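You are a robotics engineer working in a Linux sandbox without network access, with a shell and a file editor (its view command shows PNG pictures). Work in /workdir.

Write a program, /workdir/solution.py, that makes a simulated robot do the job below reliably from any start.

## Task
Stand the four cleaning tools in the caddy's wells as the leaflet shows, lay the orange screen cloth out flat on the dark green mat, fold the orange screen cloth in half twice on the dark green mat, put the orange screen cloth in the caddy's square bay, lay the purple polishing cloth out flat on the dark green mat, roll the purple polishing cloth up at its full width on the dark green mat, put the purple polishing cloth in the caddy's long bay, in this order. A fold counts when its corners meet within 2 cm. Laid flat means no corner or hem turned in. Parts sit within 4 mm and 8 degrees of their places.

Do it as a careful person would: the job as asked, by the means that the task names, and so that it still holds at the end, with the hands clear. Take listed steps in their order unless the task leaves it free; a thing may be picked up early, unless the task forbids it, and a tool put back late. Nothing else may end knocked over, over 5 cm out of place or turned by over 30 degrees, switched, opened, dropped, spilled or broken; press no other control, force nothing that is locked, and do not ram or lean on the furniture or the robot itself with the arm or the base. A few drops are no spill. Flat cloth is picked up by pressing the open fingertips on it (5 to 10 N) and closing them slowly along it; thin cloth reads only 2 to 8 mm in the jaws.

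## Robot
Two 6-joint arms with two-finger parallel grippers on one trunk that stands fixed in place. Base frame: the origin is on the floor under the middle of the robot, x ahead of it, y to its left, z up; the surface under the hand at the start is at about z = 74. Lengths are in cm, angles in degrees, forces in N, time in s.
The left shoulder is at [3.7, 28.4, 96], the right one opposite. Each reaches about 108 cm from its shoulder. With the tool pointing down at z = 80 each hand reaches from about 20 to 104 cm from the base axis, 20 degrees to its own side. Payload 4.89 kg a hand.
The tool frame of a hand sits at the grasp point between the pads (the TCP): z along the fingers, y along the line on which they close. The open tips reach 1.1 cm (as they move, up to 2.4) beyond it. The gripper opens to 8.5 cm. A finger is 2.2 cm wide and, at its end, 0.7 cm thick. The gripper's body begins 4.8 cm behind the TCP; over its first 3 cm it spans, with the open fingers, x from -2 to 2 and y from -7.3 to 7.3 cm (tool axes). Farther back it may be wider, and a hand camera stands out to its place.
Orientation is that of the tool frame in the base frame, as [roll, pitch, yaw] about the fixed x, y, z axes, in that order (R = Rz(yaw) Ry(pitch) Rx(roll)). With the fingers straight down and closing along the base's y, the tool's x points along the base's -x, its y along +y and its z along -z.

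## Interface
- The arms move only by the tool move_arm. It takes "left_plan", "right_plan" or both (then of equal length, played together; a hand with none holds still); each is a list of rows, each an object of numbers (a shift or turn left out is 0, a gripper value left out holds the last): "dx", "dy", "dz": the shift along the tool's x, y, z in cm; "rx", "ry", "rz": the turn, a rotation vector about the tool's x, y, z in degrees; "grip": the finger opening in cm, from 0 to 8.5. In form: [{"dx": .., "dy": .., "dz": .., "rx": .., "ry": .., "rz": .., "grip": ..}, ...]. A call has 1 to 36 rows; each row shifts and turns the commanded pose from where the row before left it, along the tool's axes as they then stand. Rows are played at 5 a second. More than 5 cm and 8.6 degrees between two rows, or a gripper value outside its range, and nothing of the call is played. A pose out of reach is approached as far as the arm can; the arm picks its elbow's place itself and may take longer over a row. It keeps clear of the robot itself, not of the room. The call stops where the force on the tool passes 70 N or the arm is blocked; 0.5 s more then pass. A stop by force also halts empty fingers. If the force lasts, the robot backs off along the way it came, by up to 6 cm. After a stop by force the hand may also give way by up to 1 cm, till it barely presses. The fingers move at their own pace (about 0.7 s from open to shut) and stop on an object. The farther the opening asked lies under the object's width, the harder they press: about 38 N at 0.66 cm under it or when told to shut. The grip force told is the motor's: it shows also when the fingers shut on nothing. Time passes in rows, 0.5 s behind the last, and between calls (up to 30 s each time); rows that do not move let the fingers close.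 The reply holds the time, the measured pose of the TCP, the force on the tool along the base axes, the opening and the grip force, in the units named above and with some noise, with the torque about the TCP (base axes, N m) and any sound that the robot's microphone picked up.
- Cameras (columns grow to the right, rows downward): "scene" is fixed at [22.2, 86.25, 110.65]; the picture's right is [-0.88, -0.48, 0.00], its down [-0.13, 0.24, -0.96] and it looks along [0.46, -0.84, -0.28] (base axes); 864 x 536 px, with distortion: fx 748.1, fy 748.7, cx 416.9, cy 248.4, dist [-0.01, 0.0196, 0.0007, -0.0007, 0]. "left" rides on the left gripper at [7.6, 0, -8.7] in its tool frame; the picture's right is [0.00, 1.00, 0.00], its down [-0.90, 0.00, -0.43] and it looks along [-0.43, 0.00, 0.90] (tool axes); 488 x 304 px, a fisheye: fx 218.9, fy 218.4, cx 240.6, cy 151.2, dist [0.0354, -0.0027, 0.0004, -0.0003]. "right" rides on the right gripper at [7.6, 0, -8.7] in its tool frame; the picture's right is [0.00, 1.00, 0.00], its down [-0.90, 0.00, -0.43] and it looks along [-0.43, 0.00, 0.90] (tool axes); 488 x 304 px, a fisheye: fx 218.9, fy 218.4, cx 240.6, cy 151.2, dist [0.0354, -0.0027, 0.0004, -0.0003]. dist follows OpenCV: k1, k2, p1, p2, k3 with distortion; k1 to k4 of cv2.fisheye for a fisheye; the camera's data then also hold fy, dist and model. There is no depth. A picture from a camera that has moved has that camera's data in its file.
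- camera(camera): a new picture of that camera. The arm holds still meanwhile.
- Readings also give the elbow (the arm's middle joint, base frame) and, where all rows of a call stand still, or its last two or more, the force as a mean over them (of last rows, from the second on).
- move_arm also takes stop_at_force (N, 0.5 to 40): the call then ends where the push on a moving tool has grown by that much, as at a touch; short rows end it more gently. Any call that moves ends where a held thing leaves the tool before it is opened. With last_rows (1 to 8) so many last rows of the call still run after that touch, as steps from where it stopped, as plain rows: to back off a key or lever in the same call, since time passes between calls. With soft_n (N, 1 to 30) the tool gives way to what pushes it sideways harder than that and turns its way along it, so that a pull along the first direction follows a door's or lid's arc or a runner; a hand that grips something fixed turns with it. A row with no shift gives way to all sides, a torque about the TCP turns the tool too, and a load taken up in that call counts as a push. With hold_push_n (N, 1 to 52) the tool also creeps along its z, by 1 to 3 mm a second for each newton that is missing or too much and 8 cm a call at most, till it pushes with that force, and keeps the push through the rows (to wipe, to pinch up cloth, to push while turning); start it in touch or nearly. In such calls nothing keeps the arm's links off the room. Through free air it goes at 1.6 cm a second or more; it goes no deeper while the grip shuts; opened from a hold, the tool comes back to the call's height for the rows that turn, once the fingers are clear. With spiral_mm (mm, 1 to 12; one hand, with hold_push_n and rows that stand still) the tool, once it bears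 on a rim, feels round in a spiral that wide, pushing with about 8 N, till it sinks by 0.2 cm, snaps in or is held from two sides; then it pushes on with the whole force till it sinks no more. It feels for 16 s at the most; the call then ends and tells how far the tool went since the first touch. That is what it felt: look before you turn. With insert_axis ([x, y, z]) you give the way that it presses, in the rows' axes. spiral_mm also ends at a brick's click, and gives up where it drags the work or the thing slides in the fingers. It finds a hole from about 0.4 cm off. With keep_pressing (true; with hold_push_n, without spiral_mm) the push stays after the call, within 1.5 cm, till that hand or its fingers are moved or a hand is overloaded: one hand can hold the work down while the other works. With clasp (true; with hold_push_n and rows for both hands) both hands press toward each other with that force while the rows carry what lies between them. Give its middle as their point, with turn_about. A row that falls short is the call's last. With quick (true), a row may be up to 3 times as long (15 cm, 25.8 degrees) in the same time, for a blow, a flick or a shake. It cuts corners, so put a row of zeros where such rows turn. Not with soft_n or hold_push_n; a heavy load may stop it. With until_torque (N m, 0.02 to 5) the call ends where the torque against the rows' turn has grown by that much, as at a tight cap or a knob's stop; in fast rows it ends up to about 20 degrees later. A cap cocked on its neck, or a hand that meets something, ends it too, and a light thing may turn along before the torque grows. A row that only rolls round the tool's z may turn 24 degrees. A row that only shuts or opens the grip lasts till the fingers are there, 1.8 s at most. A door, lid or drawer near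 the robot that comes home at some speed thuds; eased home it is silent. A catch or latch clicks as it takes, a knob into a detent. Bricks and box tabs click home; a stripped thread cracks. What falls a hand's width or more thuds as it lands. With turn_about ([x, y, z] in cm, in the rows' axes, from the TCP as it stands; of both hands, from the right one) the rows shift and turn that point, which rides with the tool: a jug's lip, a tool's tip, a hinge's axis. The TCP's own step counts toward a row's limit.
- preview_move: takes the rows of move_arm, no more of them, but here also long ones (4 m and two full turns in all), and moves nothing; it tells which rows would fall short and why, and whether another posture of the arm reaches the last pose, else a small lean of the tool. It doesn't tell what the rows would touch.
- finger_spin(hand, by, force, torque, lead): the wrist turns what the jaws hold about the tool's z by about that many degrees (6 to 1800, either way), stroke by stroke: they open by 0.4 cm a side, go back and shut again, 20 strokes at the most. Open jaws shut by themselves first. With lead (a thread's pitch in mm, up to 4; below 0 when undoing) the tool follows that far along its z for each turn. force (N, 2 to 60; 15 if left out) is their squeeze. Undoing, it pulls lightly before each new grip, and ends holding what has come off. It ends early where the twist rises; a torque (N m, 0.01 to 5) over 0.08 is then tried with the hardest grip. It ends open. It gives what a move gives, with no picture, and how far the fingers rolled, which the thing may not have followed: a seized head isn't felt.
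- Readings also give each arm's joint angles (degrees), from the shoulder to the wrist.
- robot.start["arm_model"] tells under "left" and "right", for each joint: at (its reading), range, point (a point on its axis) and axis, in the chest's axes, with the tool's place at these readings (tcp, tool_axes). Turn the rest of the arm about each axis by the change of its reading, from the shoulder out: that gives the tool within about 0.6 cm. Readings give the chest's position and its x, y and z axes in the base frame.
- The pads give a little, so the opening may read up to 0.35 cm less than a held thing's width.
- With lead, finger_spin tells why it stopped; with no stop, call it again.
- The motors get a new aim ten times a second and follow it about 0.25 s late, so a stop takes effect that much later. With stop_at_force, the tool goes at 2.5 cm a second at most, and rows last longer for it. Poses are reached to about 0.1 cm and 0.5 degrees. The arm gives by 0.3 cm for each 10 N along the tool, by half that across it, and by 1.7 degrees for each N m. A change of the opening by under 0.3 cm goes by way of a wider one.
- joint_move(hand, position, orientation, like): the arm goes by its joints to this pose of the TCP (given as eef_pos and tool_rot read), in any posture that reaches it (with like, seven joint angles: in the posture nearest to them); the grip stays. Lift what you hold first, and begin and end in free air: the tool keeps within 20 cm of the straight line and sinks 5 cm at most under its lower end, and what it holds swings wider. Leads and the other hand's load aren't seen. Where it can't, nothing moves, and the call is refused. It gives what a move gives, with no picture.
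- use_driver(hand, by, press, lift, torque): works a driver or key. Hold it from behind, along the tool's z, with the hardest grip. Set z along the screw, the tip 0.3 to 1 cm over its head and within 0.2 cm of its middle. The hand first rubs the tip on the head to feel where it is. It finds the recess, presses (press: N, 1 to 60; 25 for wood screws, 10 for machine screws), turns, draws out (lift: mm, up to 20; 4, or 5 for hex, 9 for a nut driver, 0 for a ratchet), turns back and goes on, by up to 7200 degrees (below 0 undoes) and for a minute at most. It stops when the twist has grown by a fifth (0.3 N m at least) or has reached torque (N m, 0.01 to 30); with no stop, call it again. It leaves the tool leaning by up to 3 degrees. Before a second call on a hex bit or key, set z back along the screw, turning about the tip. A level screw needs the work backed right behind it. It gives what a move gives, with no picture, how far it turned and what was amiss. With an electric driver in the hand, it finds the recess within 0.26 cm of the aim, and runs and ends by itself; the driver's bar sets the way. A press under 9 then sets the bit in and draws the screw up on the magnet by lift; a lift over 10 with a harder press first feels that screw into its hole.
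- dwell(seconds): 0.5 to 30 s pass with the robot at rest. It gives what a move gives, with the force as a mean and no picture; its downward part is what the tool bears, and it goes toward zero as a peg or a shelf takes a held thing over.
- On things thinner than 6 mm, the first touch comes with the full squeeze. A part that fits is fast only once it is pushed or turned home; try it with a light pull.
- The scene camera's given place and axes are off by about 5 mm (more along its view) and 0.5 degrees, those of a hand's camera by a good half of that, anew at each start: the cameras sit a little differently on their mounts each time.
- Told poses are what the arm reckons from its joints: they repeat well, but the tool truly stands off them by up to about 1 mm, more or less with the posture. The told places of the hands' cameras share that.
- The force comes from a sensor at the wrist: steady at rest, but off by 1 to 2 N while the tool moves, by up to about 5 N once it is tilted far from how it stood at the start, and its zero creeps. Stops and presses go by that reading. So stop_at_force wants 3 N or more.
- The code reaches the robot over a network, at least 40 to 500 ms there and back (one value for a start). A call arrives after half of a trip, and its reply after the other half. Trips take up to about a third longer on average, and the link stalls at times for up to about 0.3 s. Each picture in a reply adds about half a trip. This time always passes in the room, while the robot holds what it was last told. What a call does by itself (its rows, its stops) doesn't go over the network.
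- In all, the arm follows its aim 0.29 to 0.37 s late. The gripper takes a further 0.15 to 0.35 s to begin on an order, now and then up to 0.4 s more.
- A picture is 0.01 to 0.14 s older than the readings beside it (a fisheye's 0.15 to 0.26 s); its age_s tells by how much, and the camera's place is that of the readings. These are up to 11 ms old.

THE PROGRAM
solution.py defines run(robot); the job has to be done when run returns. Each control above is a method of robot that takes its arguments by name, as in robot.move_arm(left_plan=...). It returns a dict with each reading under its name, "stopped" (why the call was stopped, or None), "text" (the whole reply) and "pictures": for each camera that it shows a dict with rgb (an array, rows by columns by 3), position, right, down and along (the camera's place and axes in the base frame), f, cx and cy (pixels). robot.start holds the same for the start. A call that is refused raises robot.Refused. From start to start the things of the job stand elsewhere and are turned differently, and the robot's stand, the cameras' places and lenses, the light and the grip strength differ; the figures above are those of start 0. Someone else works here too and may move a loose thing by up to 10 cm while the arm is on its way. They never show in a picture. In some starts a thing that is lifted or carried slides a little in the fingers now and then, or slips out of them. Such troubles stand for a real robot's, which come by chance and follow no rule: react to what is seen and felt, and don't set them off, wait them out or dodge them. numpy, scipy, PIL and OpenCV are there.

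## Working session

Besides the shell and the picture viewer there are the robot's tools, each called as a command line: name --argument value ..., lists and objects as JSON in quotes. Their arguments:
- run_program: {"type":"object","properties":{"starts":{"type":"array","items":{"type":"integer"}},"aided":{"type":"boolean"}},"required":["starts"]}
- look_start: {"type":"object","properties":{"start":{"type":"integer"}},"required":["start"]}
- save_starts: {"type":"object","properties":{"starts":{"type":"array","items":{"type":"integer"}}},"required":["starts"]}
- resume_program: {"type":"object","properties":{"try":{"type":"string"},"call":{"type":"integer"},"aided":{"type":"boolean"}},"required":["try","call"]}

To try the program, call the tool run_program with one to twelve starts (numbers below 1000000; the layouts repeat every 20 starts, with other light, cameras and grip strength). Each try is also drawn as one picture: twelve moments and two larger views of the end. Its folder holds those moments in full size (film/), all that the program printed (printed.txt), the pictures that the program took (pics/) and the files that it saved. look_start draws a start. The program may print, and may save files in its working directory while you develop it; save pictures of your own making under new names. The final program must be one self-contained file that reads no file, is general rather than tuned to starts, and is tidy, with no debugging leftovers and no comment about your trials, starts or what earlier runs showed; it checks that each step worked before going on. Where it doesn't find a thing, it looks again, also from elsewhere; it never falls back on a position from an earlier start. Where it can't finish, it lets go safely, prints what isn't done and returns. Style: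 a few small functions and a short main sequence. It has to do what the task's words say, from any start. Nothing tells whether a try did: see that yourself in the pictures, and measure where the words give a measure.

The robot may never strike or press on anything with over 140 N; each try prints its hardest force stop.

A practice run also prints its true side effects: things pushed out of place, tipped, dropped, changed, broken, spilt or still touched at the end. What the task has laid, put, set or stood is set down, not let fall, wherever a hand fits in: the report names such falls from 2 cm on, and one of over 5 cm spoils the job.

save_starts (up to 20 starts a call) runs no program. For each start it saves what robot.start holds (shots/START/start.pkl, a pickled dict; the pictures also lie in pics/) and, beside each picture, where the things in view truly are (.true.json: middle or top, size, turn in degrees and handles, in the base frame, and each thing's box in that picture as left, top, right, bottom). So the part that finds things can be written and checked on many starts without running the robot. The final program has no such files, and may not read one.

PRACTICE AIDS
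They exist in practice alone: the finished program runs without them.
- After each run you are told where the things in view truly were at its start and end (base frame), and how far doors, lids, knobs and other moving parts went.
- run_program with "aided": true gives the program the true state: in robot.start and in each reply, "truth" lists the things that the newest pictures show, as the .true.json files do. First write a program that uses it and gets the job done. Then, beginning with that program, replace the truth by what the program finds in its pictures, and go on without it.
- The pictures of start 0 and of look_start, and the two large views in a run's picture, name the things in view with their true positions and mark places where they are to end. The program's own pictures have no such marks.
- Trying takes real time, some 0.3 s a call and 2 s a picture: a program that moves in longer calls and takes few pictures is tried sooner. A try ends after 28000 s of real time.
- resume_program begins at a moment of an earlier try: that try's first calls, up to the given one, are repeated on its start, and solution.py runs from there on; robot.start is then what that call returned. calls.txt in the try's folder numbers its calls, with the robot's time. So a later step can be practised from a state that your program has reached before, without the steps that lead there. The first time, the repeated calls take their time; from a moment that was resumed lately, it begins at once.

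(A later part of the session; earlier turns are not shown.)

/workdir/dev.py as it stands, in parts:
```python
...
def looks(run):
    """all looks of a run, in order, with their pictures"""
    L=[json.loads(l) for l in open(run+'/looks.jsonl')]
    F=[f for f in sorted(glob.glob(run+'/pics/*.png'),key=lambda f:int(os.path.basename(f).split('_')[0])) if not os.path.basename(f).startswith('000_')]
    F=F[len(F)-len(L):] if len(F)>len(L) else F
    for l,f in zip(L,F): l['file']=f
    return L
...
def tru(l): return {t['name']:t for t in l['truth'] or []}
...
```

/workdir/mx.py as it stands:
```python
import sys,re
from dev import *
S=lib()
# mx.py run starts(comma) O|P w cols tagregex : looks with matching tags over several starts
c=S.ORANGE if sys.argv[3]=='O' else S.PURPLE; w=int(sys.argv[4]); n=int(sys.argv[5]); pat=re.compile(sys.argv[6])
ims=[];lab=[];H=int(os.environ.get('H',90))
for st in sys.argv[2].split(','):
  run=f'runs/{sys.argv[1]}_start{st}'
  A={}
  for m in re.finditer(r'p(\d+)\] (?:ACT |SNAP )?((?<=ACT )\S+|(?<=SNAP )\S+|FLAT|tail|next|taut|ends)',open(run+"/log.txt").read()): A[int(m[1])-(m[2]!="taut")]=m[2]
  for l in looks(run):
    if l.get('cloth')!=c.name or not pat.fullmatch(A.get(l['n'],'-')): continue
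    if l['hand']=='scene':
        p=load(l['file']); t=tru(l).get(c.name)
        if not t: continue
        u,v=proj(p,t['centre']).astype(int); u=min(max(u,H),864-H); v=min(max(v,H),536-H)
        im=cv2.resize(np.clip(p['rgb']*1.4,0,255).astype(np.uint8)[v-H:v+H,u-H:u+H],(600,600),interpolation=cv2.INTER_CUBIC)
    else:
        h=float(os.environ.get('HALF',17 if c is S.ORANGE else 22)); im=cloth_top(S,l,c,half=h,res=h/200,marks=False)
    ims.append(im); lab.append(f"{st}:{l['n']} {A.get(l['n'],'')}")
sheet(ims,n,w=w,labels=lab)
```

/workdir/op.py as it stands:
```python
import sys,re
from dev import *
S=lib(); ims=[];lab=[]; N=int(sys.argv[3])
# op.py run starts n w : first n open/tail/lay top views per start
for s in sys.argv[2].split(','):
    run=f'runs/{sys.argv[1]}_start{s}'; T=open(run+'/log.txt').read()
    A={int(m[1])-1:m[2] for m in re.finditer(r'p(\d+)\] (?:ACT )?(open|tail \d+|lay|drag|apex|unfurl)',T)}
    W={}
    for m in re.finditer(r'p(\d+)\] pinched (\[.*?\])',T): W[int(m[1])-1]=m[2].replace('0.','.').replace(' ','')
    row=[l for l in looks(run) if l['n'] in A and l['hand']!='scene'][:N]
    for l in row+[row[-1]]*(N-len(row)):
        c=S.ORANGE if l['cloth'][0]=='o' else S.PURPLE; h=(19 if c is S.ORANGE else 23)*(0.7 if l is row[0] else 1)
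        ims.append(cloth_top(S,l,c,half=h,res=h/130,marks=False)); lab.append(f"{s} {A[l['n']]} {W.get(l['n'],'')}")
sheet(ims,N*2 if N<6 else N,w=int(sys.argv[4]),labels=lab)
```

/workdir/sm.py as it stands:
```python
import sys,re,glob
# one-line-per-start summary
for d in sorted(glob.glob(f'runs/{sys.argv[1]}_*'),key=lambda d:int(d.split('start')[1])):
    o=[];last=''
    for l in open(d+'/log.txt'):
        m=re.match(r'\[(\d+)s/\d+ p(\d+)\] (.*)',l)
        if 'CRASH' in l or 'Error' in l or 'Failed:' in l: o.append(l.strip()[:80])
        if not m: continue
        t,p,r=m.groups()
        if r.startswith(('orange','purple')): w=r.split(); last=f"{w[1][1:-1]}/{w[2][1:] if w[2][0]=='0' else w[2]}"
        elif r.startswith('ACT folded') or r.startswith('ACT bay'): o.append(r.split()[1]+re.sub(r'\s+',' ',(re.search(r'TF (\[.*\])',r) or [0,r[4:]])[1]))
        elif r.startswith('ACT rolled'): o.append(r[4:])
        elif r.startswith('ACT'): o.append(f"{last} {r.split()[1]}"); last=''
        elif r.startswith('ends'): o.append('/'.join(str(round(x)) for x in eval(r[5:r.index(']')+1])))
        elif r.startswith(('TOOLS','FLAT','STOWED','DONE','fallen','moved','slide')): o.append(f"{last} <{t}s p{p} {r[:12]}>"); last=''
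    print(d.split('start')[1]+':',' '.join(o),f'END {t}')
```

```bash
cd /workdir; python3 sm.py 030; python3 op.py 030 8,10,11,13,14,16,17,19 6 250
```

```text
8:  <303s p48 slide -0.6 0>  <307s p49 slide -0.6 0>  <323s p51 TOOLS done> 18.4/.22 open 14.8/.41 open 19.5/.21 open 19.5/.22 open 15.9/.38 open 13.3/.36 <870s p73 FLAT 0.36> END 870
9:  <200s p35 TOOLS done> 22.9/.27 open 15.2/.55 lay 11.8/.63 lay 2.6/.91 lay 2.1/.9 lay 2.7/.93 drag 2.8/.93 unfurl 2.6/.92 unfurl 5.3/.87 drag 1.1/1.02 unfurl 1.1/1.0 unfurl 2.3/.96 lay 1.9/.94 drag 2.3/.94 unfurl 3.3/.91 unfurl 3.8/.9 drag 3.4/.92 unfurl 2.3/.93 <793s p63 FLAT 0.93> 28/28 25/25 20/21 16/16 11/12 9/10 9/10 9/10 5/6 rolled 5.99 26.87 bay[ 1.9 8.7 10.4 11.5 18.6 20.4]  <1076s p96 STOWED 0 2.1> END 1076
10:  <200s p35 TOOLS done> 21.4/.25 open 15.6/.58 lay 3.1/.88 drag 2.7/.89 unfurl 2.0/.92 unfurl 3.7/.92 drag 0.7/.99 <406s p45 FLAT 0.99> folded[ 1.4 4.7 24.2 25.2 26.2 27.2] folded[ 2.9 4.3 5.2 19. 21.5 23.6] 16.6/.39 open 16.3/.55 lay 1.4/.96 drag 1.1/1.01 unfurl 1.0/1.01 unfurl 1.0/1.01 unfurl 0.8/1.01 centre 0.4/1.01 <746s p80 FLAT 1.01> folded[25. 25.2 25.4 26.2 35.2 36.8] 0.9/.98 drag 0.9/1.01 unfurl 0.5/1.02 <821s p85 FLAT 1.02> folded[ 0.3 3.1 24.9 25. 26.4 26.5] folded[ 1.2 1.8 2.8 18.7 19.1 20.3] 12.2/.37 <940s p109 FLAT 0.37> END 940
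11:  <175s p35 TOOLS done> 23.4/.2 open 15.6/.57 lay 2.9/.9 drag 0.8/1.01 <365s p44 FLAT 1.01> folded[ 0.4 1.2 25.7 25.7 26. 26. ] folded[0.2 0.3 0.5 1.6 1.7 1.9] bay[2.3 3.1 4.2 4.4 4.6 4.9]  <521s p72 STOWED D Tru> bay[1. 2.5 3.5 3.5 3.6 5.7]  <560s p79 STOWED Y Fal> bay[ 2.4 3.9 6.3 14. 17.6 19.9]  <604s p86 STOWED S Fal> 25.4/.21 open 17.8/.53 lay 2.4/.91 <781s p94 FLAT 0.91> 28/28 23/23 21/22 16/16 13/12 10/10 8/8 8/7 rolled 7.39 25.92 bay[ 2.4 3.9 6.3 14. 17.6 19.9]  <1022s p124 STOWED 0 2.1> END 1022
12:  <64s p15 slide 0.6 0.>  <197s p35 TOOLS done> 21.9/.31 open 16.5/.36 open 19.8/.36 open 15.1/.42 open 15.6/.56 lay 16.1/.57 lay 6.1/.69 lay 6.1/.75 <773s p58 FLAT 0.75> END 773
13:  <200s p32 slide -0.6 0>  <236s p39 fallen air b>  <267s p41 fallen air b>  <341s p49 TOOLS done> 18.9/.2 open 18.6/.3 open 18.4/.3 open 15.7/.52 lay 9.4/.67 lay 2.5/.9 drag 2.7/.9 unfurl 2.3/.92 unfurl 3.3/.89 <820s p71 FLAT 0.89> END 820
14:  <184s p35 TOOLS done> 18.4/.2 open 17.6/.48 lay 10.2/.61 lay 3.8/.79 lay 1.4/.95 drag 1.3/1.01 unfurl 0.9/1.01 unfurl 0.5/1.01 centre 0.5/1.01 <561s p53 FLAT 1.01> folded[ 0.5 0.8 25.8 26.1 26.3 26.6] folded[ 0.6 2. 2.6 14.3 14.8 16.3] 17.6/.36 open 14.9/.37 open 16.7/.39 <888s p84 FLAT 0.39> END 888
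15:  <199s p35 TOOLS done> 21.2/.22 open 19.7/.29 open 12.3/.57 lay 12.2/.57 lay 3.0/.91 drag 2.0/.95 unfurl 2.0/.97 unfurl 0.6/1.0 centre 0.7/1.02 <629s p54 FLAT 1.02> 32/30 25/26 21/22 15/16 10/10 7/7 rolled 6.96 25.61 bay[ 3.5 7. 7.5 12.2 16.4 18.5]  <856s p78 STOWED 0 2.1> bay[ 3.5 7. 7.5 12.2 16.4 18.5]  <905s p84 STOWED 9.5 0> bay[ 3.5 7. 7.5 12.2 16.4 18.5]  <960s p90 STOWED 6 0 T> END 960
16:  <240s p35 TOOLS done> 23.0/.19 open 16.8/.52 lay 2.1/.94 drag 2.1/.95 unfurl 1.6/.96 unfurl 1.9/.93 drag 1.2/.98 unfurl 1.4/.96 unfurl 1.9/.95 lay 1.8/.96 drag 2.0/.97 unfurl 1.7/.95 unfurl 0.9/1.0 unfurl 0.5/1.01 centre 0.5/1.03 <771s p60 FLAT 1.03> folded[ 2.2 3.5 25.7 26.2 26.5 26.7] folded[1.1 2.1 2.6 3.2 3.4 3.5] bay[1.5 2.6 3.1 4.3 4.4 5.7]  <979s p88 STOWED X Fal> END 979
17:  <200s p35 TOOLS done> 19.1/.28 open 12.1/.32 open 15.8/.42 lay 3.2/.86 lay 3.7/.82 lay 3.9/.79 lay 2.3/.88 drag 2.7/.88 unfurl 2.9/.9 unfurl 2.6/.89 drag 2.5/.9 unfurl 1.9/.92 unfurl 4.6/.86 <834s p60 FLAT 0.86> END 834
18:  <178s p36 TOOLS done> 20.1/.29 open 12.6/.53 lay 8.0/.76 lay 1.5/.98 drag 1.4/1.0 unfurl 1.3/.99 unfurl 1.3/.99 unfurl 1.2/.99 unfurl 24.9/.15 open 19.3/.34 open 17.7/.43 <792s p65 FLAT 0.43> END 792
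19:  <232s p35 TOOLS done> 17.8/.32 open 13.7/.38 open 16.9/.37 open 16.0/.37 open 17.5/.5 <868s p56 FLAT 0.5> END 868
```

View /workdir/v/a.png

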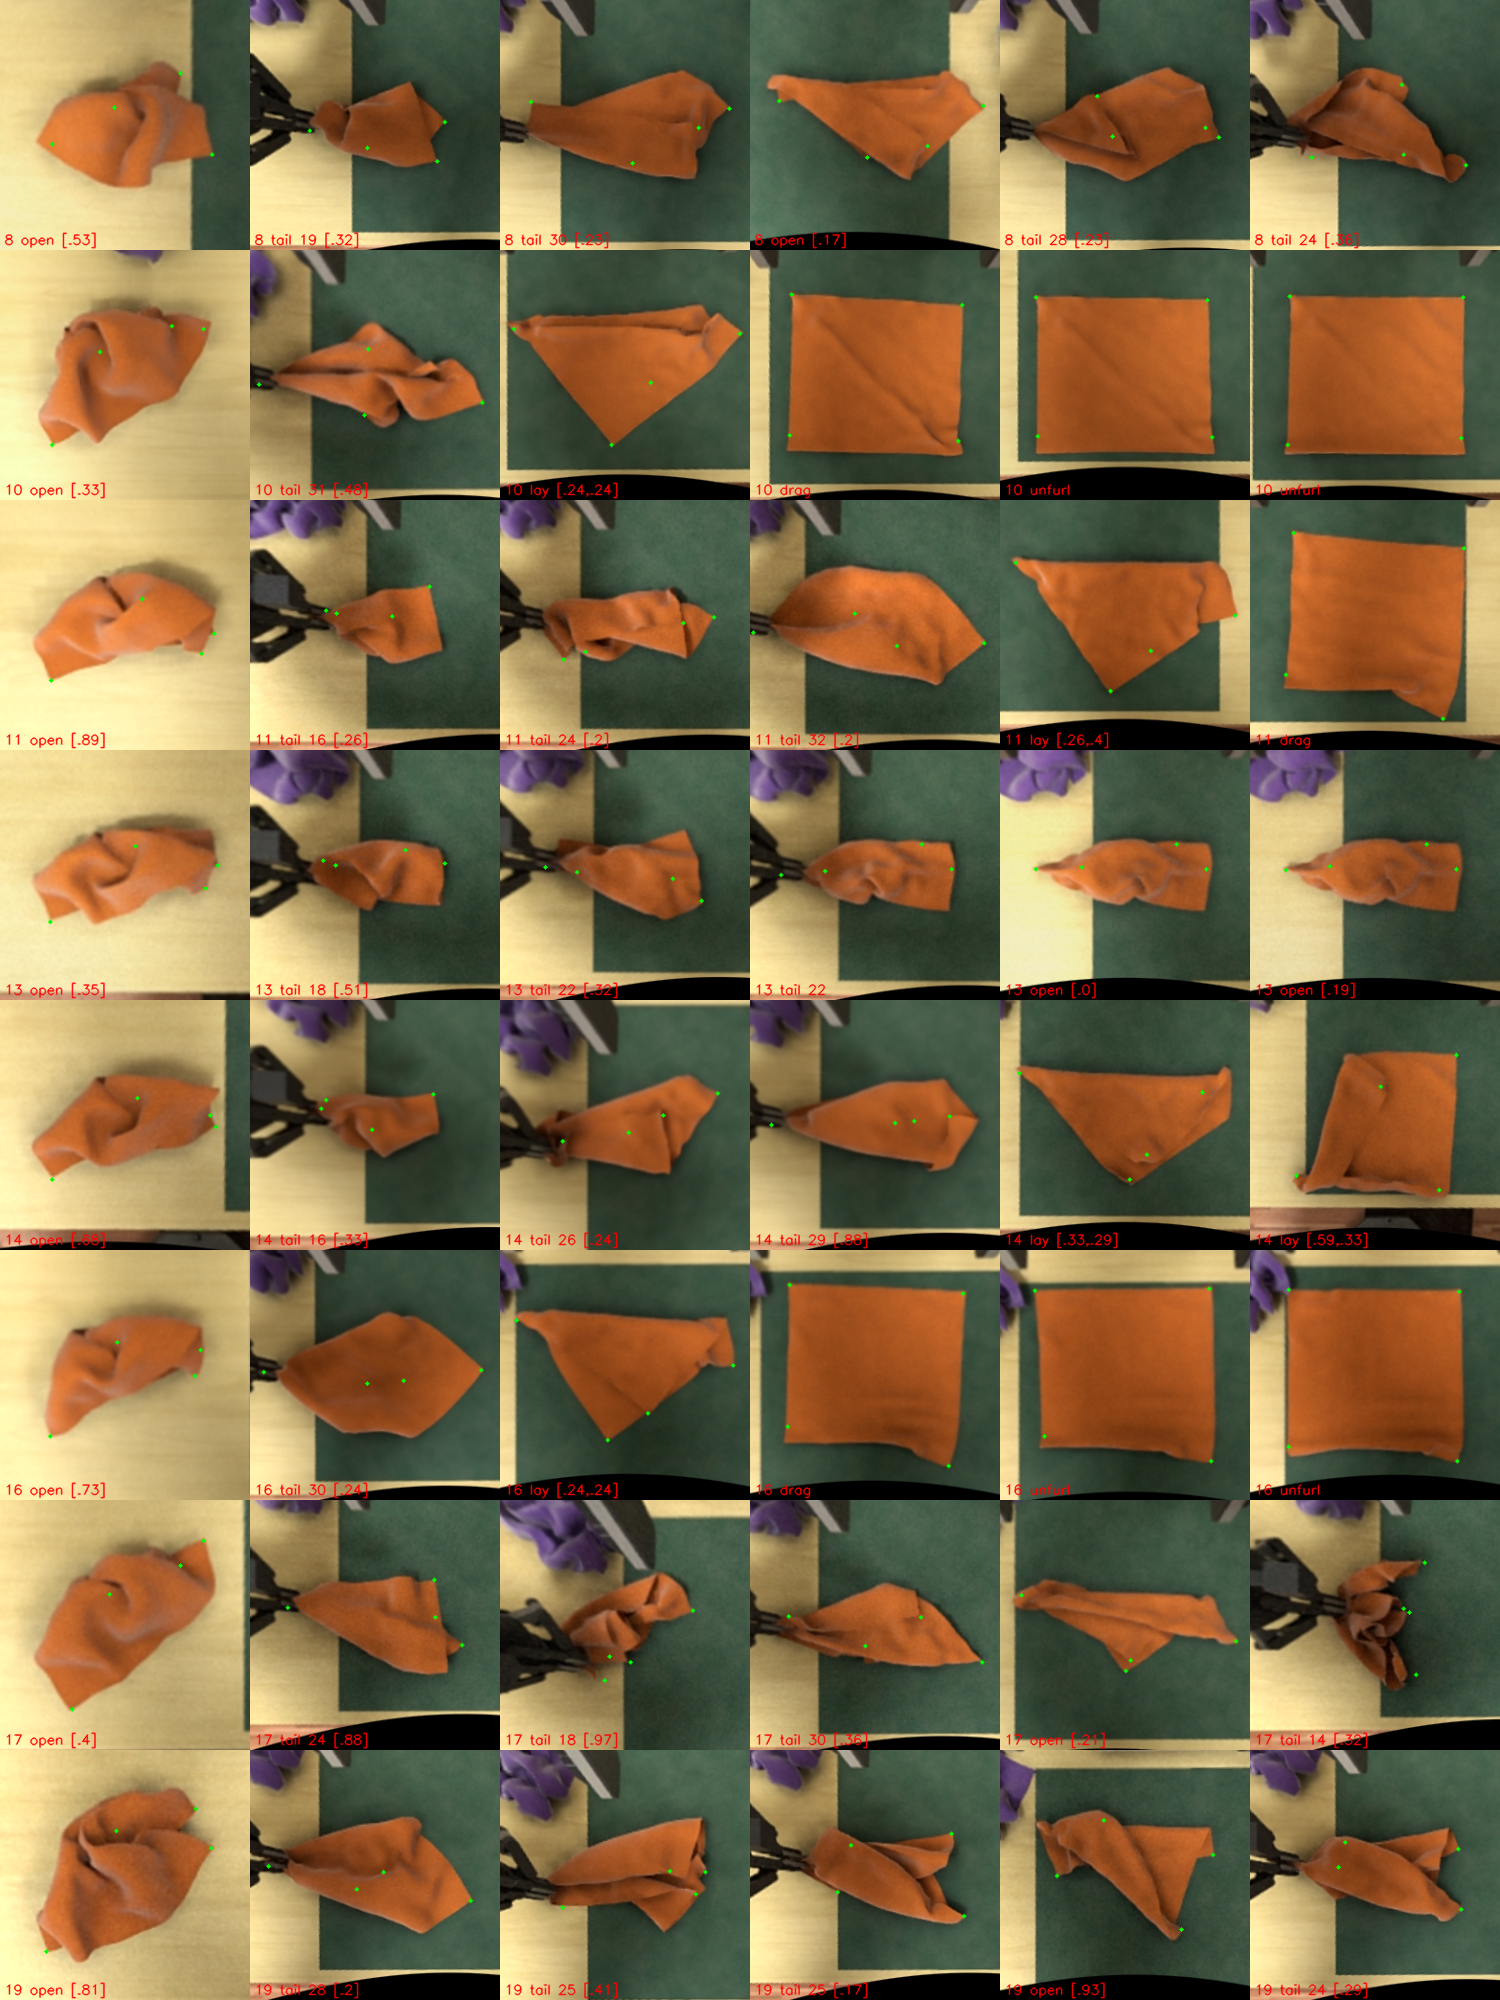

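```bash
cd /workdir; ls -la old old/*/ | head -60; for r in runs/01[3-9]_start[08] runs/02[0-9]_start[08]; do echo "$r $(stat -c %y $r | cut -c12-19) $(ls $r | tr '\n' ' ') $(grep -o '^\[[0-9]*s/[0-9]*' $r/log.txt | sed -n '1p;$p' | tr '\n' ' ')"; done
```

```text
old:
total 16
drwxr-xr-x 4 agent agent 4096 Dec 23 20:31 .
drwxr-xr-x 9 agent agent 4096 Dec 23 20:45 ..
drwxr-xr-x 2 agent agent 4096 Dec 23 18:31 src028
drwxr-xr-x 2 agent agent 4096 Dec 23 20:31 src030

old/src028/:
total 116
drwxr-xr-x 2 agent agent  4096 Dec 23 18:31 .
drwxr-xr-x 4 agent agent  4096 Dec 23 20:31 ..
-rw-r--r-- 1 agent agent  6144 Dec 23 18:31 10_core.py
-rw-r--r-- 1 agent agent  8264 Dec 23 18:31 20_view.py
-rw-r--r-- 1 agent agent 10288 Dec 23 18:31 30_caddy.py
-rw-r--r-- 1 agent agent 14721 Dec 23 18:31 40_tools.py
-rw-r--r-- 1 agent agent  4347 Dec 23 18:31 50_cloth.py
-rw-r--r-- 1 agent agent 15546 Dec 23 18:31 60_flat.py
-rw-r--r-- 1 agent agent 10030 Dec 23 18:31 70_fold.py
-rw-r--r-- 1 agent agent  1728 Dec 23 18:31 base0.py
-rw-r--r-- 1 agent agent  3493 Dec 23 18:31 dbg.py
-rw-r--r-- 1 agent agent  1746 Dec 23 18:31 main_f.py
-rw-r--r-- 1 agent agent   959 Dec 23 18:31 main_p.py
-rw-r--r-- 1 agent agent  2904 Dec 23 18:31 main_t.py
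-rw-r--r-- 1 agent agent   835 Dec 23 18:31 state.py

old/src030/:
total 120
drwxr-xr-x 2 agent agent  4096 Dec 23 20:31 .
drwxr-xr-x 4 agent agent  4096 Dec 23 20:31 ..
-rw-r--r-- 1 agent agent  6614 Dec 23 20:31 10_core.py
-rw-r--r-- 1 agent agent  8264 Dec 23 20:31 20_view.py
-rw-r--r-- 1 agent agent 10410 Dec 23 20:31 30_caddy.py
-rw-r--r-- 1 agent agent 14721 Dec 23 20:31 40_tools.py
-rw-r--r-- 1 agent agent  6960 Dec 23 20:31 50_cloth.py
-rw-r--r-- 1 agent agent 15690 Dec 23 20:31 60_flat.py
-rw-r--r-- 1 agent agent 12422 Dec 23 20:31 70_fold.py
-rw-r--r-- 1 agent agent  1728 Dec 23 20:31 base0.py
-rw-r--r-- 1 agent agent  3693 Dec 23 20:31 dbg.py
-rw-r--r-- 1 agent agent  2822 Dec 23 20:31 main_f.py
-rw-r--r-- 1 agent agent   959 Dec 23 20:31 main_p.py
-rw-r--r-- 1 agent agent   365 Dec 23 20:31 main_t.py
-rw-r--r-- 1 agent agent   835 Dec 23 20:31 state.py
runs/013_start0 13:36:11 calls.txt film film.png log.txt looks.jsonl pics printed.txt solution.py state.pkl  [21s/23 [680s/1076 
runs/013_start8 13:34:28 calls.txt film film.png log.txt looks.jsonl pics printed.txt solution.py state.pkl  [24s/26 [675s/945 
runs/014_start8 14:19:17 calls.txt film film.png log.txt looks.jsonl pics printed.txt solution.py  [578s/874 [672s/1050 
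runs/015_start0 14:42:12 calls.txt film film.png log.txt looks.jsonl pics printed.txt solution.py  [694s/1053 [839s/1282 
runs/016_start8 14:50:02 calls.txt film film.png log.txt looks.jsonl pics printed.txt solution.py  [581s/20 [683s/259 
runs/017_start0 14:56:47 calls.txt film film.png log.txt looks.jsonl pics printed.txt solution.py  [699s/34 [919s/335 
runs/018_start8 15:08:39 calls.txt film film.png log.txt looks.jsonl pics printed.txt solution.py  [584s/31 [752s/393 
runs/019_start0 15:16:53 calls.txt film film.png log.txt looks.jsonl pics printed.txt solution.py  [683s/3 [917s/413 
runs/020_start8 15:22:23 calls.txt film film.png log.txt looks.jsonl pics printed.txt solution.py  [584s/39 [645s/184 
runs/021_start0 15:33:14 calls.txt film film.png log.txt looks.jsonl pics printed.txt solution.py  [699s/41 [891s/512 
runs/022_start8 15:41:10 calls.txt film film.png log.txt looks.jsonl pics printed.txt solution.py  [574s/21 [645s/301 
runs/023_start0 15:52:33 calls.txt film film.png log.txt looks.jsonl pics printed.txt solution.py  [689s/11 [868s/585 
runs/024_start8 16:15:04 calls.txt film film.png log.txt looks.jsonl pics printed.txt solution.py  [574s/11 [696s/307 
runs/025_start0 16:21:26 calls.txt film film.png log.txt looks.jsonl pics printed.txt solution.py  [689s/11 [827s/268 
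runs/026_start8 16:34:24 calls.txt film film.png log.txt looks.jsonl pics printed.txt solution.py  [574s/10 [777s/417 
runs/027_start0 16:47:20 calls.txt film film.png log.txt looks.jsonl pics printed.txt solution.py  [689s/9 [913s/668 
runs/028_start0 18:06:52 calls.txt film film.png log.txt looks.jsonl pics printed.txt solution.py state.pkl  [30s/40 [1448s/3878 
runs/028_start8 17:05:09 calls.txt film film.png log.txt looks.jsonl pics printed.txt solution.py  [34s/37 [168s/193 
runs/029_start8 19:04:26 calls.txt film film.png log.txt looks.jsonl pics printed.txt solution.py  [579s/1041 [672s/1310 
```

```bash
cd /workdir; python3 - <<'E'
from dev import *
L=looks('runs/030_start11')
for n in (43,64,65):
    t=tru(L[n]).get('orange screen cloth'); print(n,L[n]['clock'],L[n]['by'],t)
E
grep -n "" runs/030_start11/calls.txt | sed -n '1,3p'; sed -n '1,400p' runs/030_start11/log.txt | grep -v SNAP | sed -n '18,60p' | cut -c1-170
```

```text
43 364.6 ['look_from', 'look_down', 'find_cloth', 'lay_flat'] {'name': 'orange screen cloth', 'centre': [76.8, 2.7, 74.2], 'corners': [[89.7, -10.6, 74.1], [90.2, 16.1, 74.3], [64.0, 16.1, 74.3], [63.1, -10.0, 74.7]], 'top_z': 75.1, 'own_corners': [[64.0, 16.1, 74.3], [90.2, 16.1, 74.3], [89.7, -10.6, 74.1], [63.1, -10.0, 74.7]], 'lies_open': 0.98}
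64 475.6 ['snap', 'fold_over', 'fold_twice', 'orange'] {'name': 'orange screen cloth', 'centre': [65.8, 13.1, 74.5], 'corners': [[72.6, 6.3, 75.2], [73.1, 18.9, 74.1], [59.7, 19.6, 74.3], [59.4, 6.3, 74.5]], 'top_z': 75.9, 'own_corners': [[60.1, 19.7, 74.1], [60.0, 19.5, 74.2], [59.7, 19.6, 74.3], [59.7, 19.3, 75.9]], 'lies_open': 0.26}
65 478.9 ['look_from', 'look_down', 'find_cloth', 'fold_twice'] {'name': 'orange screen cloth', 'centre': [65.8, 13.1, 74.5], 'corners': [[72.6, 6.3, 75.2], [73.1, 18.9, 74.1], [59.7, 19.6, 74.3], [59.4, 6.3, 74.5]], 'top_z': 75.9, 'own_corners': [[60.1, 19.7, 74.1], [60.0, 19.5, 74.2], [59.7, 19.6, 74.3], [59.7, 19.3, 75.9]], 'lies_open': 0.26}
1:1 1.1 s dwell
2:2 1.1 s camera
3:3 1.3 s camera
[129s/223 p28] over well [0.0, -0.01] 0.97 true-est [-0.01 -0.09] z [80.3, 92.5] tilt 1
[133s/229 p28] down [0.02, 0.02, 0.53]
[139s/237 p29] seated 0.78 0 true-est [-0.12 -0.19] z [74.4, 86.5] tilt 0
[146s/247 p31] air blower 0.9 true-est [ 0.04 -0.22] z [74.0, 86.6] tilt 0
[154s/256 p31] width 4.09
[164s/281 p34] over well [0.07, 0.01] 0.73 true-est [-0.07  0.19] z [80.3, 93.2] tilt 2
[168s/287 p34] down [0.02, -0.15, 0.5]
[175s/296 p35] seated 0.85 0 true-est [-0.07 -0.13] z [74.4, 87.0] tilt 0
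[175s/296 p35] TOOLS done
[180s/302 p36] orange [23.4] 0.2 0 T [13.1  8.5  2.6 16.4] top 6.5 open 0.19
[180s/302 p36] ACT open
[191s/343 p36] pinched [0.89] [0.74]
[206s/431 p37] tail 16.9 T [ 7.2 10.1  1.6 14.8] top 4.6 open 0.2
[223s/481 p37] pinched [0.26] [0.2]
[237s/553 p38] tail 24.91 T [ 3.8 20.3  5.3 19.3] top 4.7 open 0.29
[253s/593 p38] pinched [0.2] [0.16]
[268s/650 p39] tail 32.31 T [13.4 22.1 15.9 20.3] top 3.3 open 0.55
   STOP 280.0 stopped in row 15 (right hand): the held thing left the tool; the commanded pose is now the measured one
[284s/715 p39] pinched [0.2] [0.21]
[289s/739 p39] taut 25.19 27.42 [(-1.5, 0.2), (0.6, 0.2)]
[306s/778 p41] orange [15.6] 0.57 0 T [22.2 24.4 24.6 14. ] top 2.2 open 0.55
[306s/778 p41] ACT lay
[320s/818 p41] pinched [0.26, 0.4] [0.18, 0.26]
[325s/849 p41] taut 19.29 21.68 [(-1.1, 0.26), (0.7, 0.2)]
[345s/949 p43] orange [2.9] 0.9 0 T [25.  21.5 26.1 26.3] top 2.1 open 0.88
[345s/949 p43] ACT drag
[365s/982 p44] orange [0.8] 1.01 0 T [26.1 26.2 26.7 26.6] top 1.1 open 0.98
[365s/982 p44] FLAT 1.01
[375s/1008 p44] pinched [0.4, 0.23] [0.15, 0.21]
[376s/1015 p46] PEEK pinch
[376s/1017 p47] PEEK pinch
[383s/1049 p49] PEEK low
[383s/1050 p50] PEEK low
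[388s/1065 p52] PEEK set
[388s/1066 p53] PEEK set
   STOP 414.4 stopped in row 4 (left hand): the held thing left the tool; the commanded pose is now the measured one
   SHORT 414.4 [(array([66.58, 14.87, 87.57]), array([66.54, 14.91, 78.2 ])), (array([66.38, -9.07, 87.56]), array([66.36, -9.09, 78.31]))]
[428s/1173 p57] ACT folded [13.53, 27.04] [0.57, 0.72, 0.61, 0.33] TF [ 0.4  1.2 25.7 25.7 26.  26. ] top 1.3
[437s/1200 p57] pinched [0.43] [0.19]
[438s/1208 p59] PEEK pinch
[444s/1238 p61] PEEK low
[449s/1253 p63] PEEK set
[479s/1341 p66] ACT folded [13.85, 13.97] [0.36, 0.53, 0.44, 0.42] TF [0.2 0.3 0.5 1.6 1.7 1.9] top 1.9
```

```bash
cd /workdir; for r in 014 016 018 020 022 024 026 029; do echo "== $r"; sed -n '/folding and rolling/,/DEV ONLY/p' runs/${r}_start8/solution.py | grep -A1 -E '^def (fold|stow|halve|double)' | grep '"""' | cut -c1-150; grep -o 'TF \[.*' runs/${r}_start8/log.txt | tr '\n' ';' | cut -c1-300; echo; done
```

```text
== 014

== 016

== 018

== 020

== 022

== 024
    """Whether the outline is a full rectangle of that size, with no layer sticking out by more than slack."""
    """Pinches the cloth across its middle, so that it hangs doubled, and trails it down with the crease ahead."""
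    """Folds the flat cloth in half and in half again. Gives the packet's outline, or None if it is untidy."""
    """Hangs the folded cloth by its closed corner and trails it along a diagonal of the square bay."""
    """Takes the roll round its middle and sets it down in the long bay."""
TF [ 0.4  1.7 25.1 25.1 25.7 25.7] top 1.8;TF [0.6 0.9 3.2 3.7 4.  4.6] top 1.6;TF [1.1 1.8 3.8 4.  5.3 5.6] top 4.0;

== 026
    """Whether the outline is a full rectangle of that size, with no layer sticking out by more than slack."""
    """Pinches the cloth across its middle, so that it hangs doubled, and trails it down with the crease ahead."""
    """Folds the flat cloth in half and in half again. Gives the packet's outline, or None if it is untidy."""
    """Hangs the folded cloth by its closed corner and trails it along a diagonal of the square bay."""
    """Takes the roll round its middle and sets it down in the long bay."""

== 029
    """Whether the outline is a full rectangle of that size, with no layer sticking out by more than slack."""
    """Takes a side of the cloth by its corners, lays these on those of the opposite side and smooths them down."""
    """Folds the flat cloth's left half onto the right, then the near half onto the far. Gives the outline, or None."""
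    """Takes the folded cloth by its four corners, so that they stay together, and lays it in the square bay."""
    """Takes the roll near one end and lays it along the long bay."""
TF [ 0.7  2.  25.7 26.  26.  26.2] top 2.0;TF [0.4 5.1 5.3 5.5 9.3 9.6] top 3.1;
```

```bash
cd /workdir; H=70 HALF=15 python3 mx.py 030 11,10 O 250 6 'FLAT|pinch|low|set|ironed2|folded'
```

```text
(no output)
```

View /workdir/v/a.png

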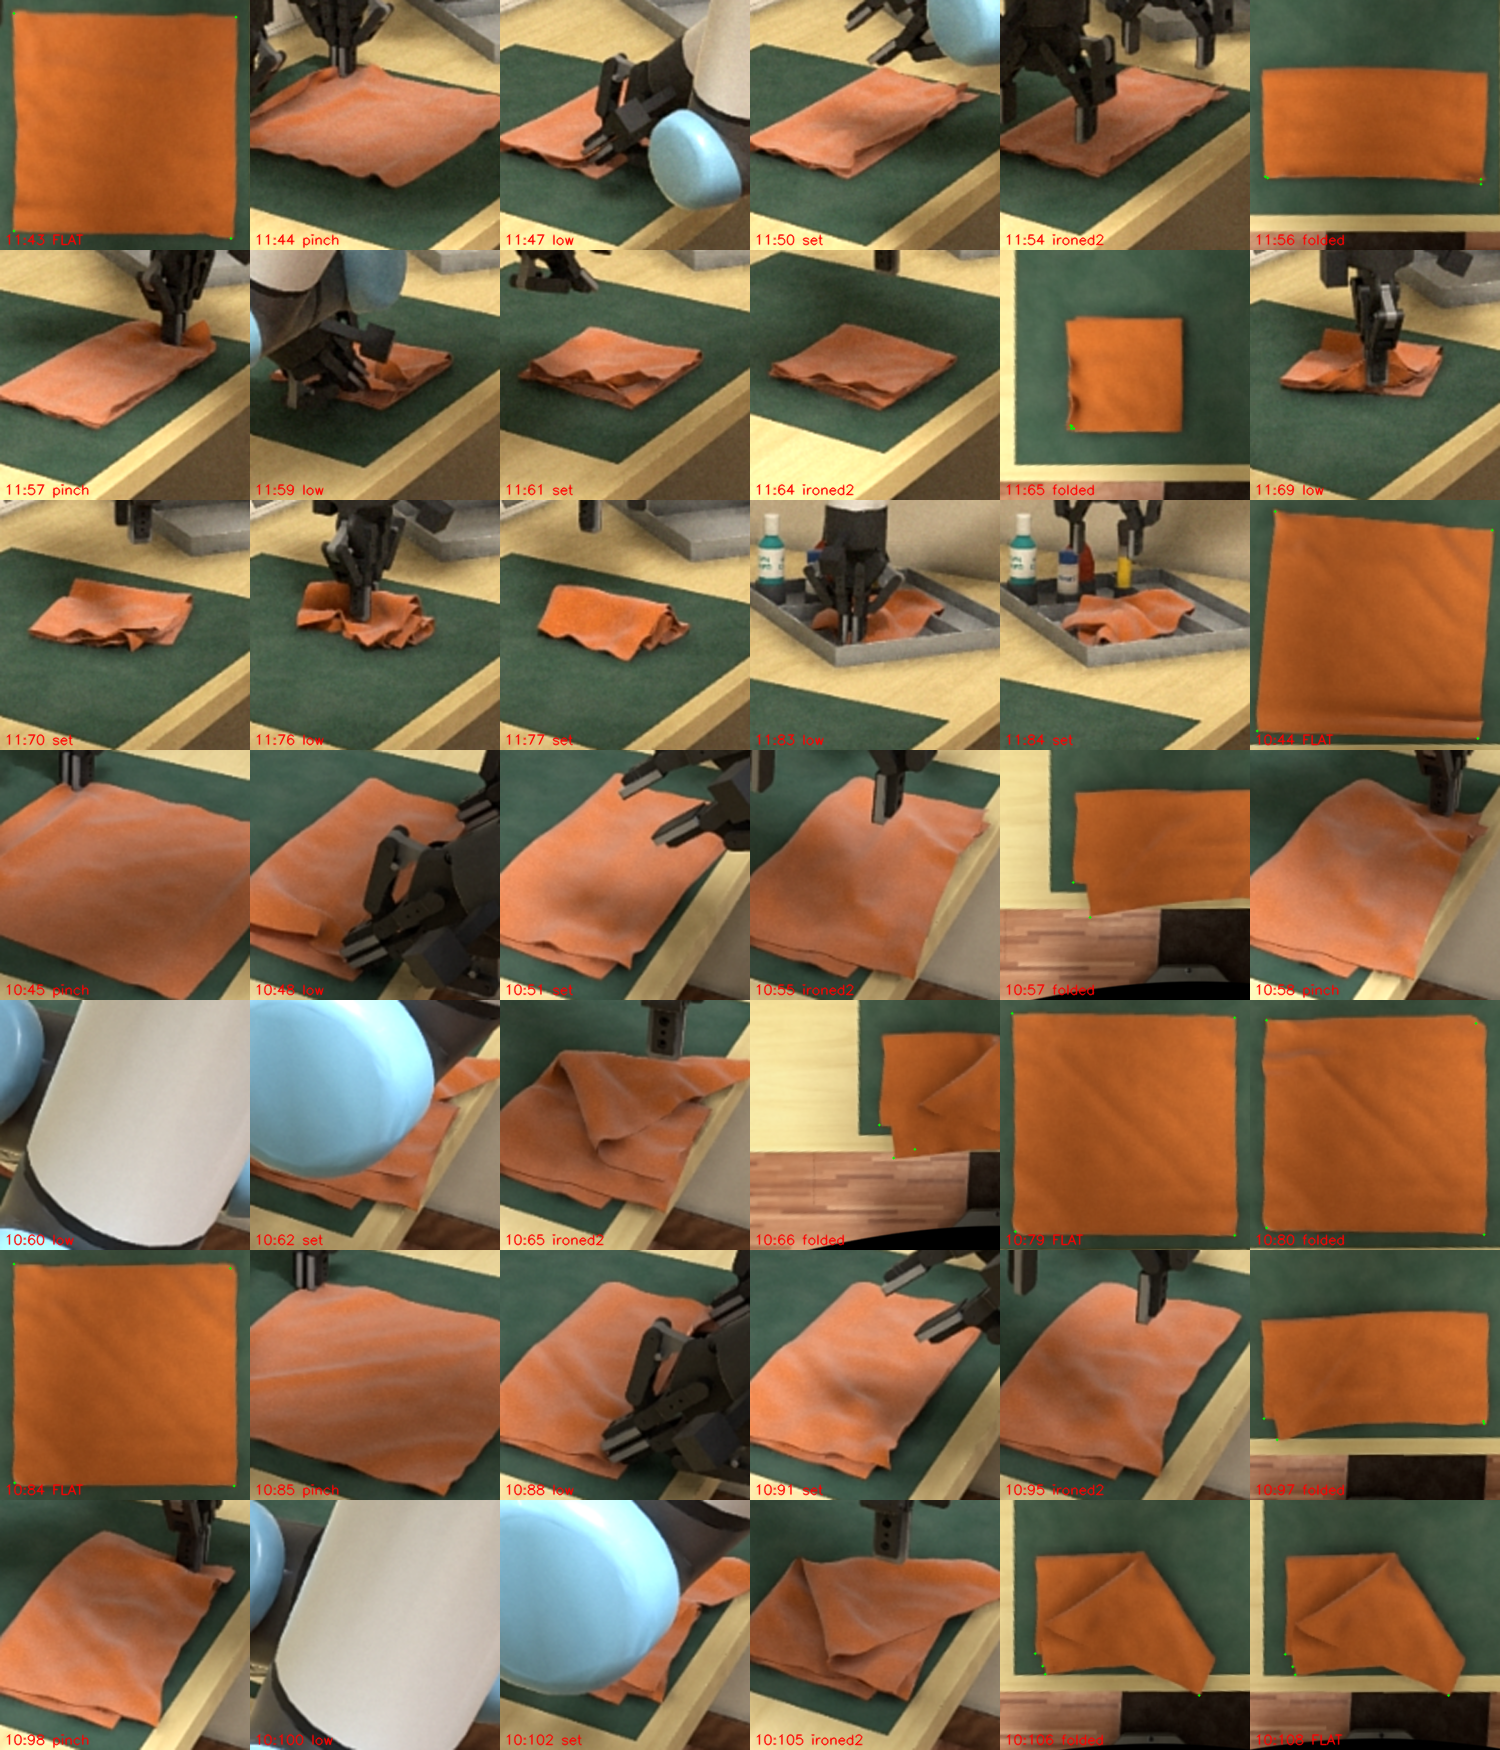

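```bash
cd /workdir; grep -E ' 42[3-9]\.| 43[0-3]\.' runs/030_start11/calls.txt; grep -v SNAP runs/030_start11/log.txt | sed -n '61,80p' | cut -c1-150; cat src/state.py | cut -c1-300; cat st.py; cat t1.py; cat pk.py
```

```text
221 423.7 s move_arm
222 424.8 s dwell
223 424.8 s camera
224 426.4 s move_arm
225 427.5 s dwell
226 427.6 s camera
227 429.8 s move_arm
228 431.8 s move_arm
[494s/1383 p66] pinched [0.4] [0.36]
[495s/1391 p68] PEEK clamp
[521s/1491 p72] ACT bay [7.78, 8.6] TF [2.3 3.1 4.2 4.4 4.6 4.9] top 2.8
[521s/1491 p72] STOWED D True TF [2.3 3.1 4.2 4.4 4.6 4.9] top 2.8
[538s/1560 p73] pinched [0.89] [0.52]
[539s/1567 p75] PEEK clamp
[560s/1646 p79] ACT bay [7.15, 6.43] TF [1.  2.5 3.5 3.5 3.6 5.7] top 4.0
[560s/1646 p79] STOWED Y False TF [1.  2.5 3.5 3.5 3.6 5.7] top 4.0
[572s/1690 p80] pinched [0.49] [0.38]
[573s/1699 p82] PEEK clamp
[604s/1831 p86] ACT bay [11.15, 9.04] TF [ 2.4  3.9  6.3 14.  17.6 19.9] top 4.2
[604s/1831 p86] STOWED S False TF [ 2.4  3.9  6.3 14.  17.6 19.9] top 4.2
[610s/1838 p87] purple [25.4] 0.21 0 T [ 4.5  7.5  9.  10.7] top 5.6 open 0.22
[610s/1838 p87] ACT open
[620s/1873 p87] pinched [0.23] [0.2]
[633s/1936 p88] tail 23.04 T [17.4 15.2  4.  18.7] top 7.8 open 0.28
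[656s/2005 p88] pinched [0.43] [0.3]
[672s/2073 p89] tail 33.41 T [20.9 16.3 24.2 12.7] top 3.8 open 0.51
[693s/2117 p89] pinched [0.2] [0.15]
[705s/2158 p90] tail 31.68 T [30.2  7.4 11.2 19.2] top 3.4 open 0.38
STATE[0]=({'left': [0.37406426317661773, 0.12196876341375679, -0.029467424297427713, 0.013911456842969154, 0.15293106867528686, 0.11852778738738864], 'right': [-0.10159019011939448, 0.4329280453290035, 0.13857233885416362, -0.01837109946997754, -0.4459925822638505, 0.32950077769399866]}, ([64.852984
STATE[8]=({'left': [0.14380518733802455, 0.12653293474608546, -0.16218919887547198, 0.11018919411366249, 0.09610215751938025, 0.37864268661316564], 'right': [0.08703197890324105, -0.15696217367959606, -0.11953502976836763, -0.12977218375176403, -0.12342760693291875, -0.09748983541583614]}, ([59.8071
import pickle,sys,numpy as np
o=''
for a in sys.argv[1:]:
    m,mat,c=pickle.load(open(f'runs/{a}/state.pkl','rb'))
    o+=f"STATE[{a.split('start')[1]}]="+repr(({h:v.tolist() for h,v in m.items()},(mat[0].tolist(),float(mat[1])),(c[0].tolist(),float(c[1]))))+'\n'
open('src/state.py','w').write(o)
from dev import *
from fake import Fake
S=lib('solution.py'); S.log=lambda *a:print(*a[1:3],end=' | ') if a[1] in('ACT','tail','next') or 'SHORT' in a[0] else 0
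S.snap=S.peek=lambda *a:0; S.FOLD_SLACK[0]=99
def sp(rig): print(min(S.spare_reach(h,p,r) for h,p,r,g in rig.robot.trace),'t',rig.robot.t)
L=looks('runs/013_start8'); rig,mat,cad=S.resume(Fake(),8); it=iter([35,37,39,39,41,42,43,46,47,48,48,48]+[48]*50)
S.Rig.look=lambda self,h: None if h=='scene' else view(S,L[next(it)])
P=S.lay_flat(rig,S.ORANGE,mat,mat.centre+[-7,30]); sp(rig)
rig,mat,cad=S.resume(Fake(),8); S.fold_twice(rig,P,mat); sp(rig)
S.unfurl(rig,P[0],2,S.heading(45),mat)
S.stow_roll(rig,P,cad,mat)
S.VAR['ahead']=0; S.stow_roll(rig,P,cad,mat)
for v in 'SDEXY': S.VAR['stow']=v; S.stow_packet(rig,P,cad,mat)
L=looks('runs/013_start0'); it=iter([52]*60); rig,mat,cad=S.resume(Fake(),0)
S.roll_up(rig,S.find_cloth(rig,S.PURPLE,mat,mat.centre),mat); sp(rig)
import sys,re
from dev import *
S=lib()
# pk.py run starts w cols tagregex : hand camera crops round the fingertips for PEEKs, top views for ACTs
ims=[];lab=[];pat=re.compile(sys.argv[5]); H=int(os.environ.get('H',75))
for st in sys.argv[2].split(','):
  run=f'runs/{sys.argv[1]}_start{st}'
  A={int(m[1])-1:(m[2],m[3]) for m in re.finditer(r'p(\d+)\] (PEEK|ACT) (\S+)',open(run+'/log.txt').read())}
  for l in looks(run):
    k,tag=A.get(l['n'],('','-'))
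    if not pat.fullmatch(tag): continue
    c=S.ORANGE if l['cloth']==S.ORANGE.name else S.PURPLE
    if k=='PEEK':
        v=view(S,l); im=cv2.resize(u8(v)[190-H:190+H,240-H:240+H],(600,600),interpolation=cv2.INTER_CUBIC)
    else: im=cloth_top(S,l,c,half=16,res=.08,marks=False)
    ims.append(im); lab.append(f"{st}:{l['n']} {l['hand'][0]} {tag}")
sheet(ims,int(sys.argv[4]),w=int(sys.argv[3]),labels=lab)
```

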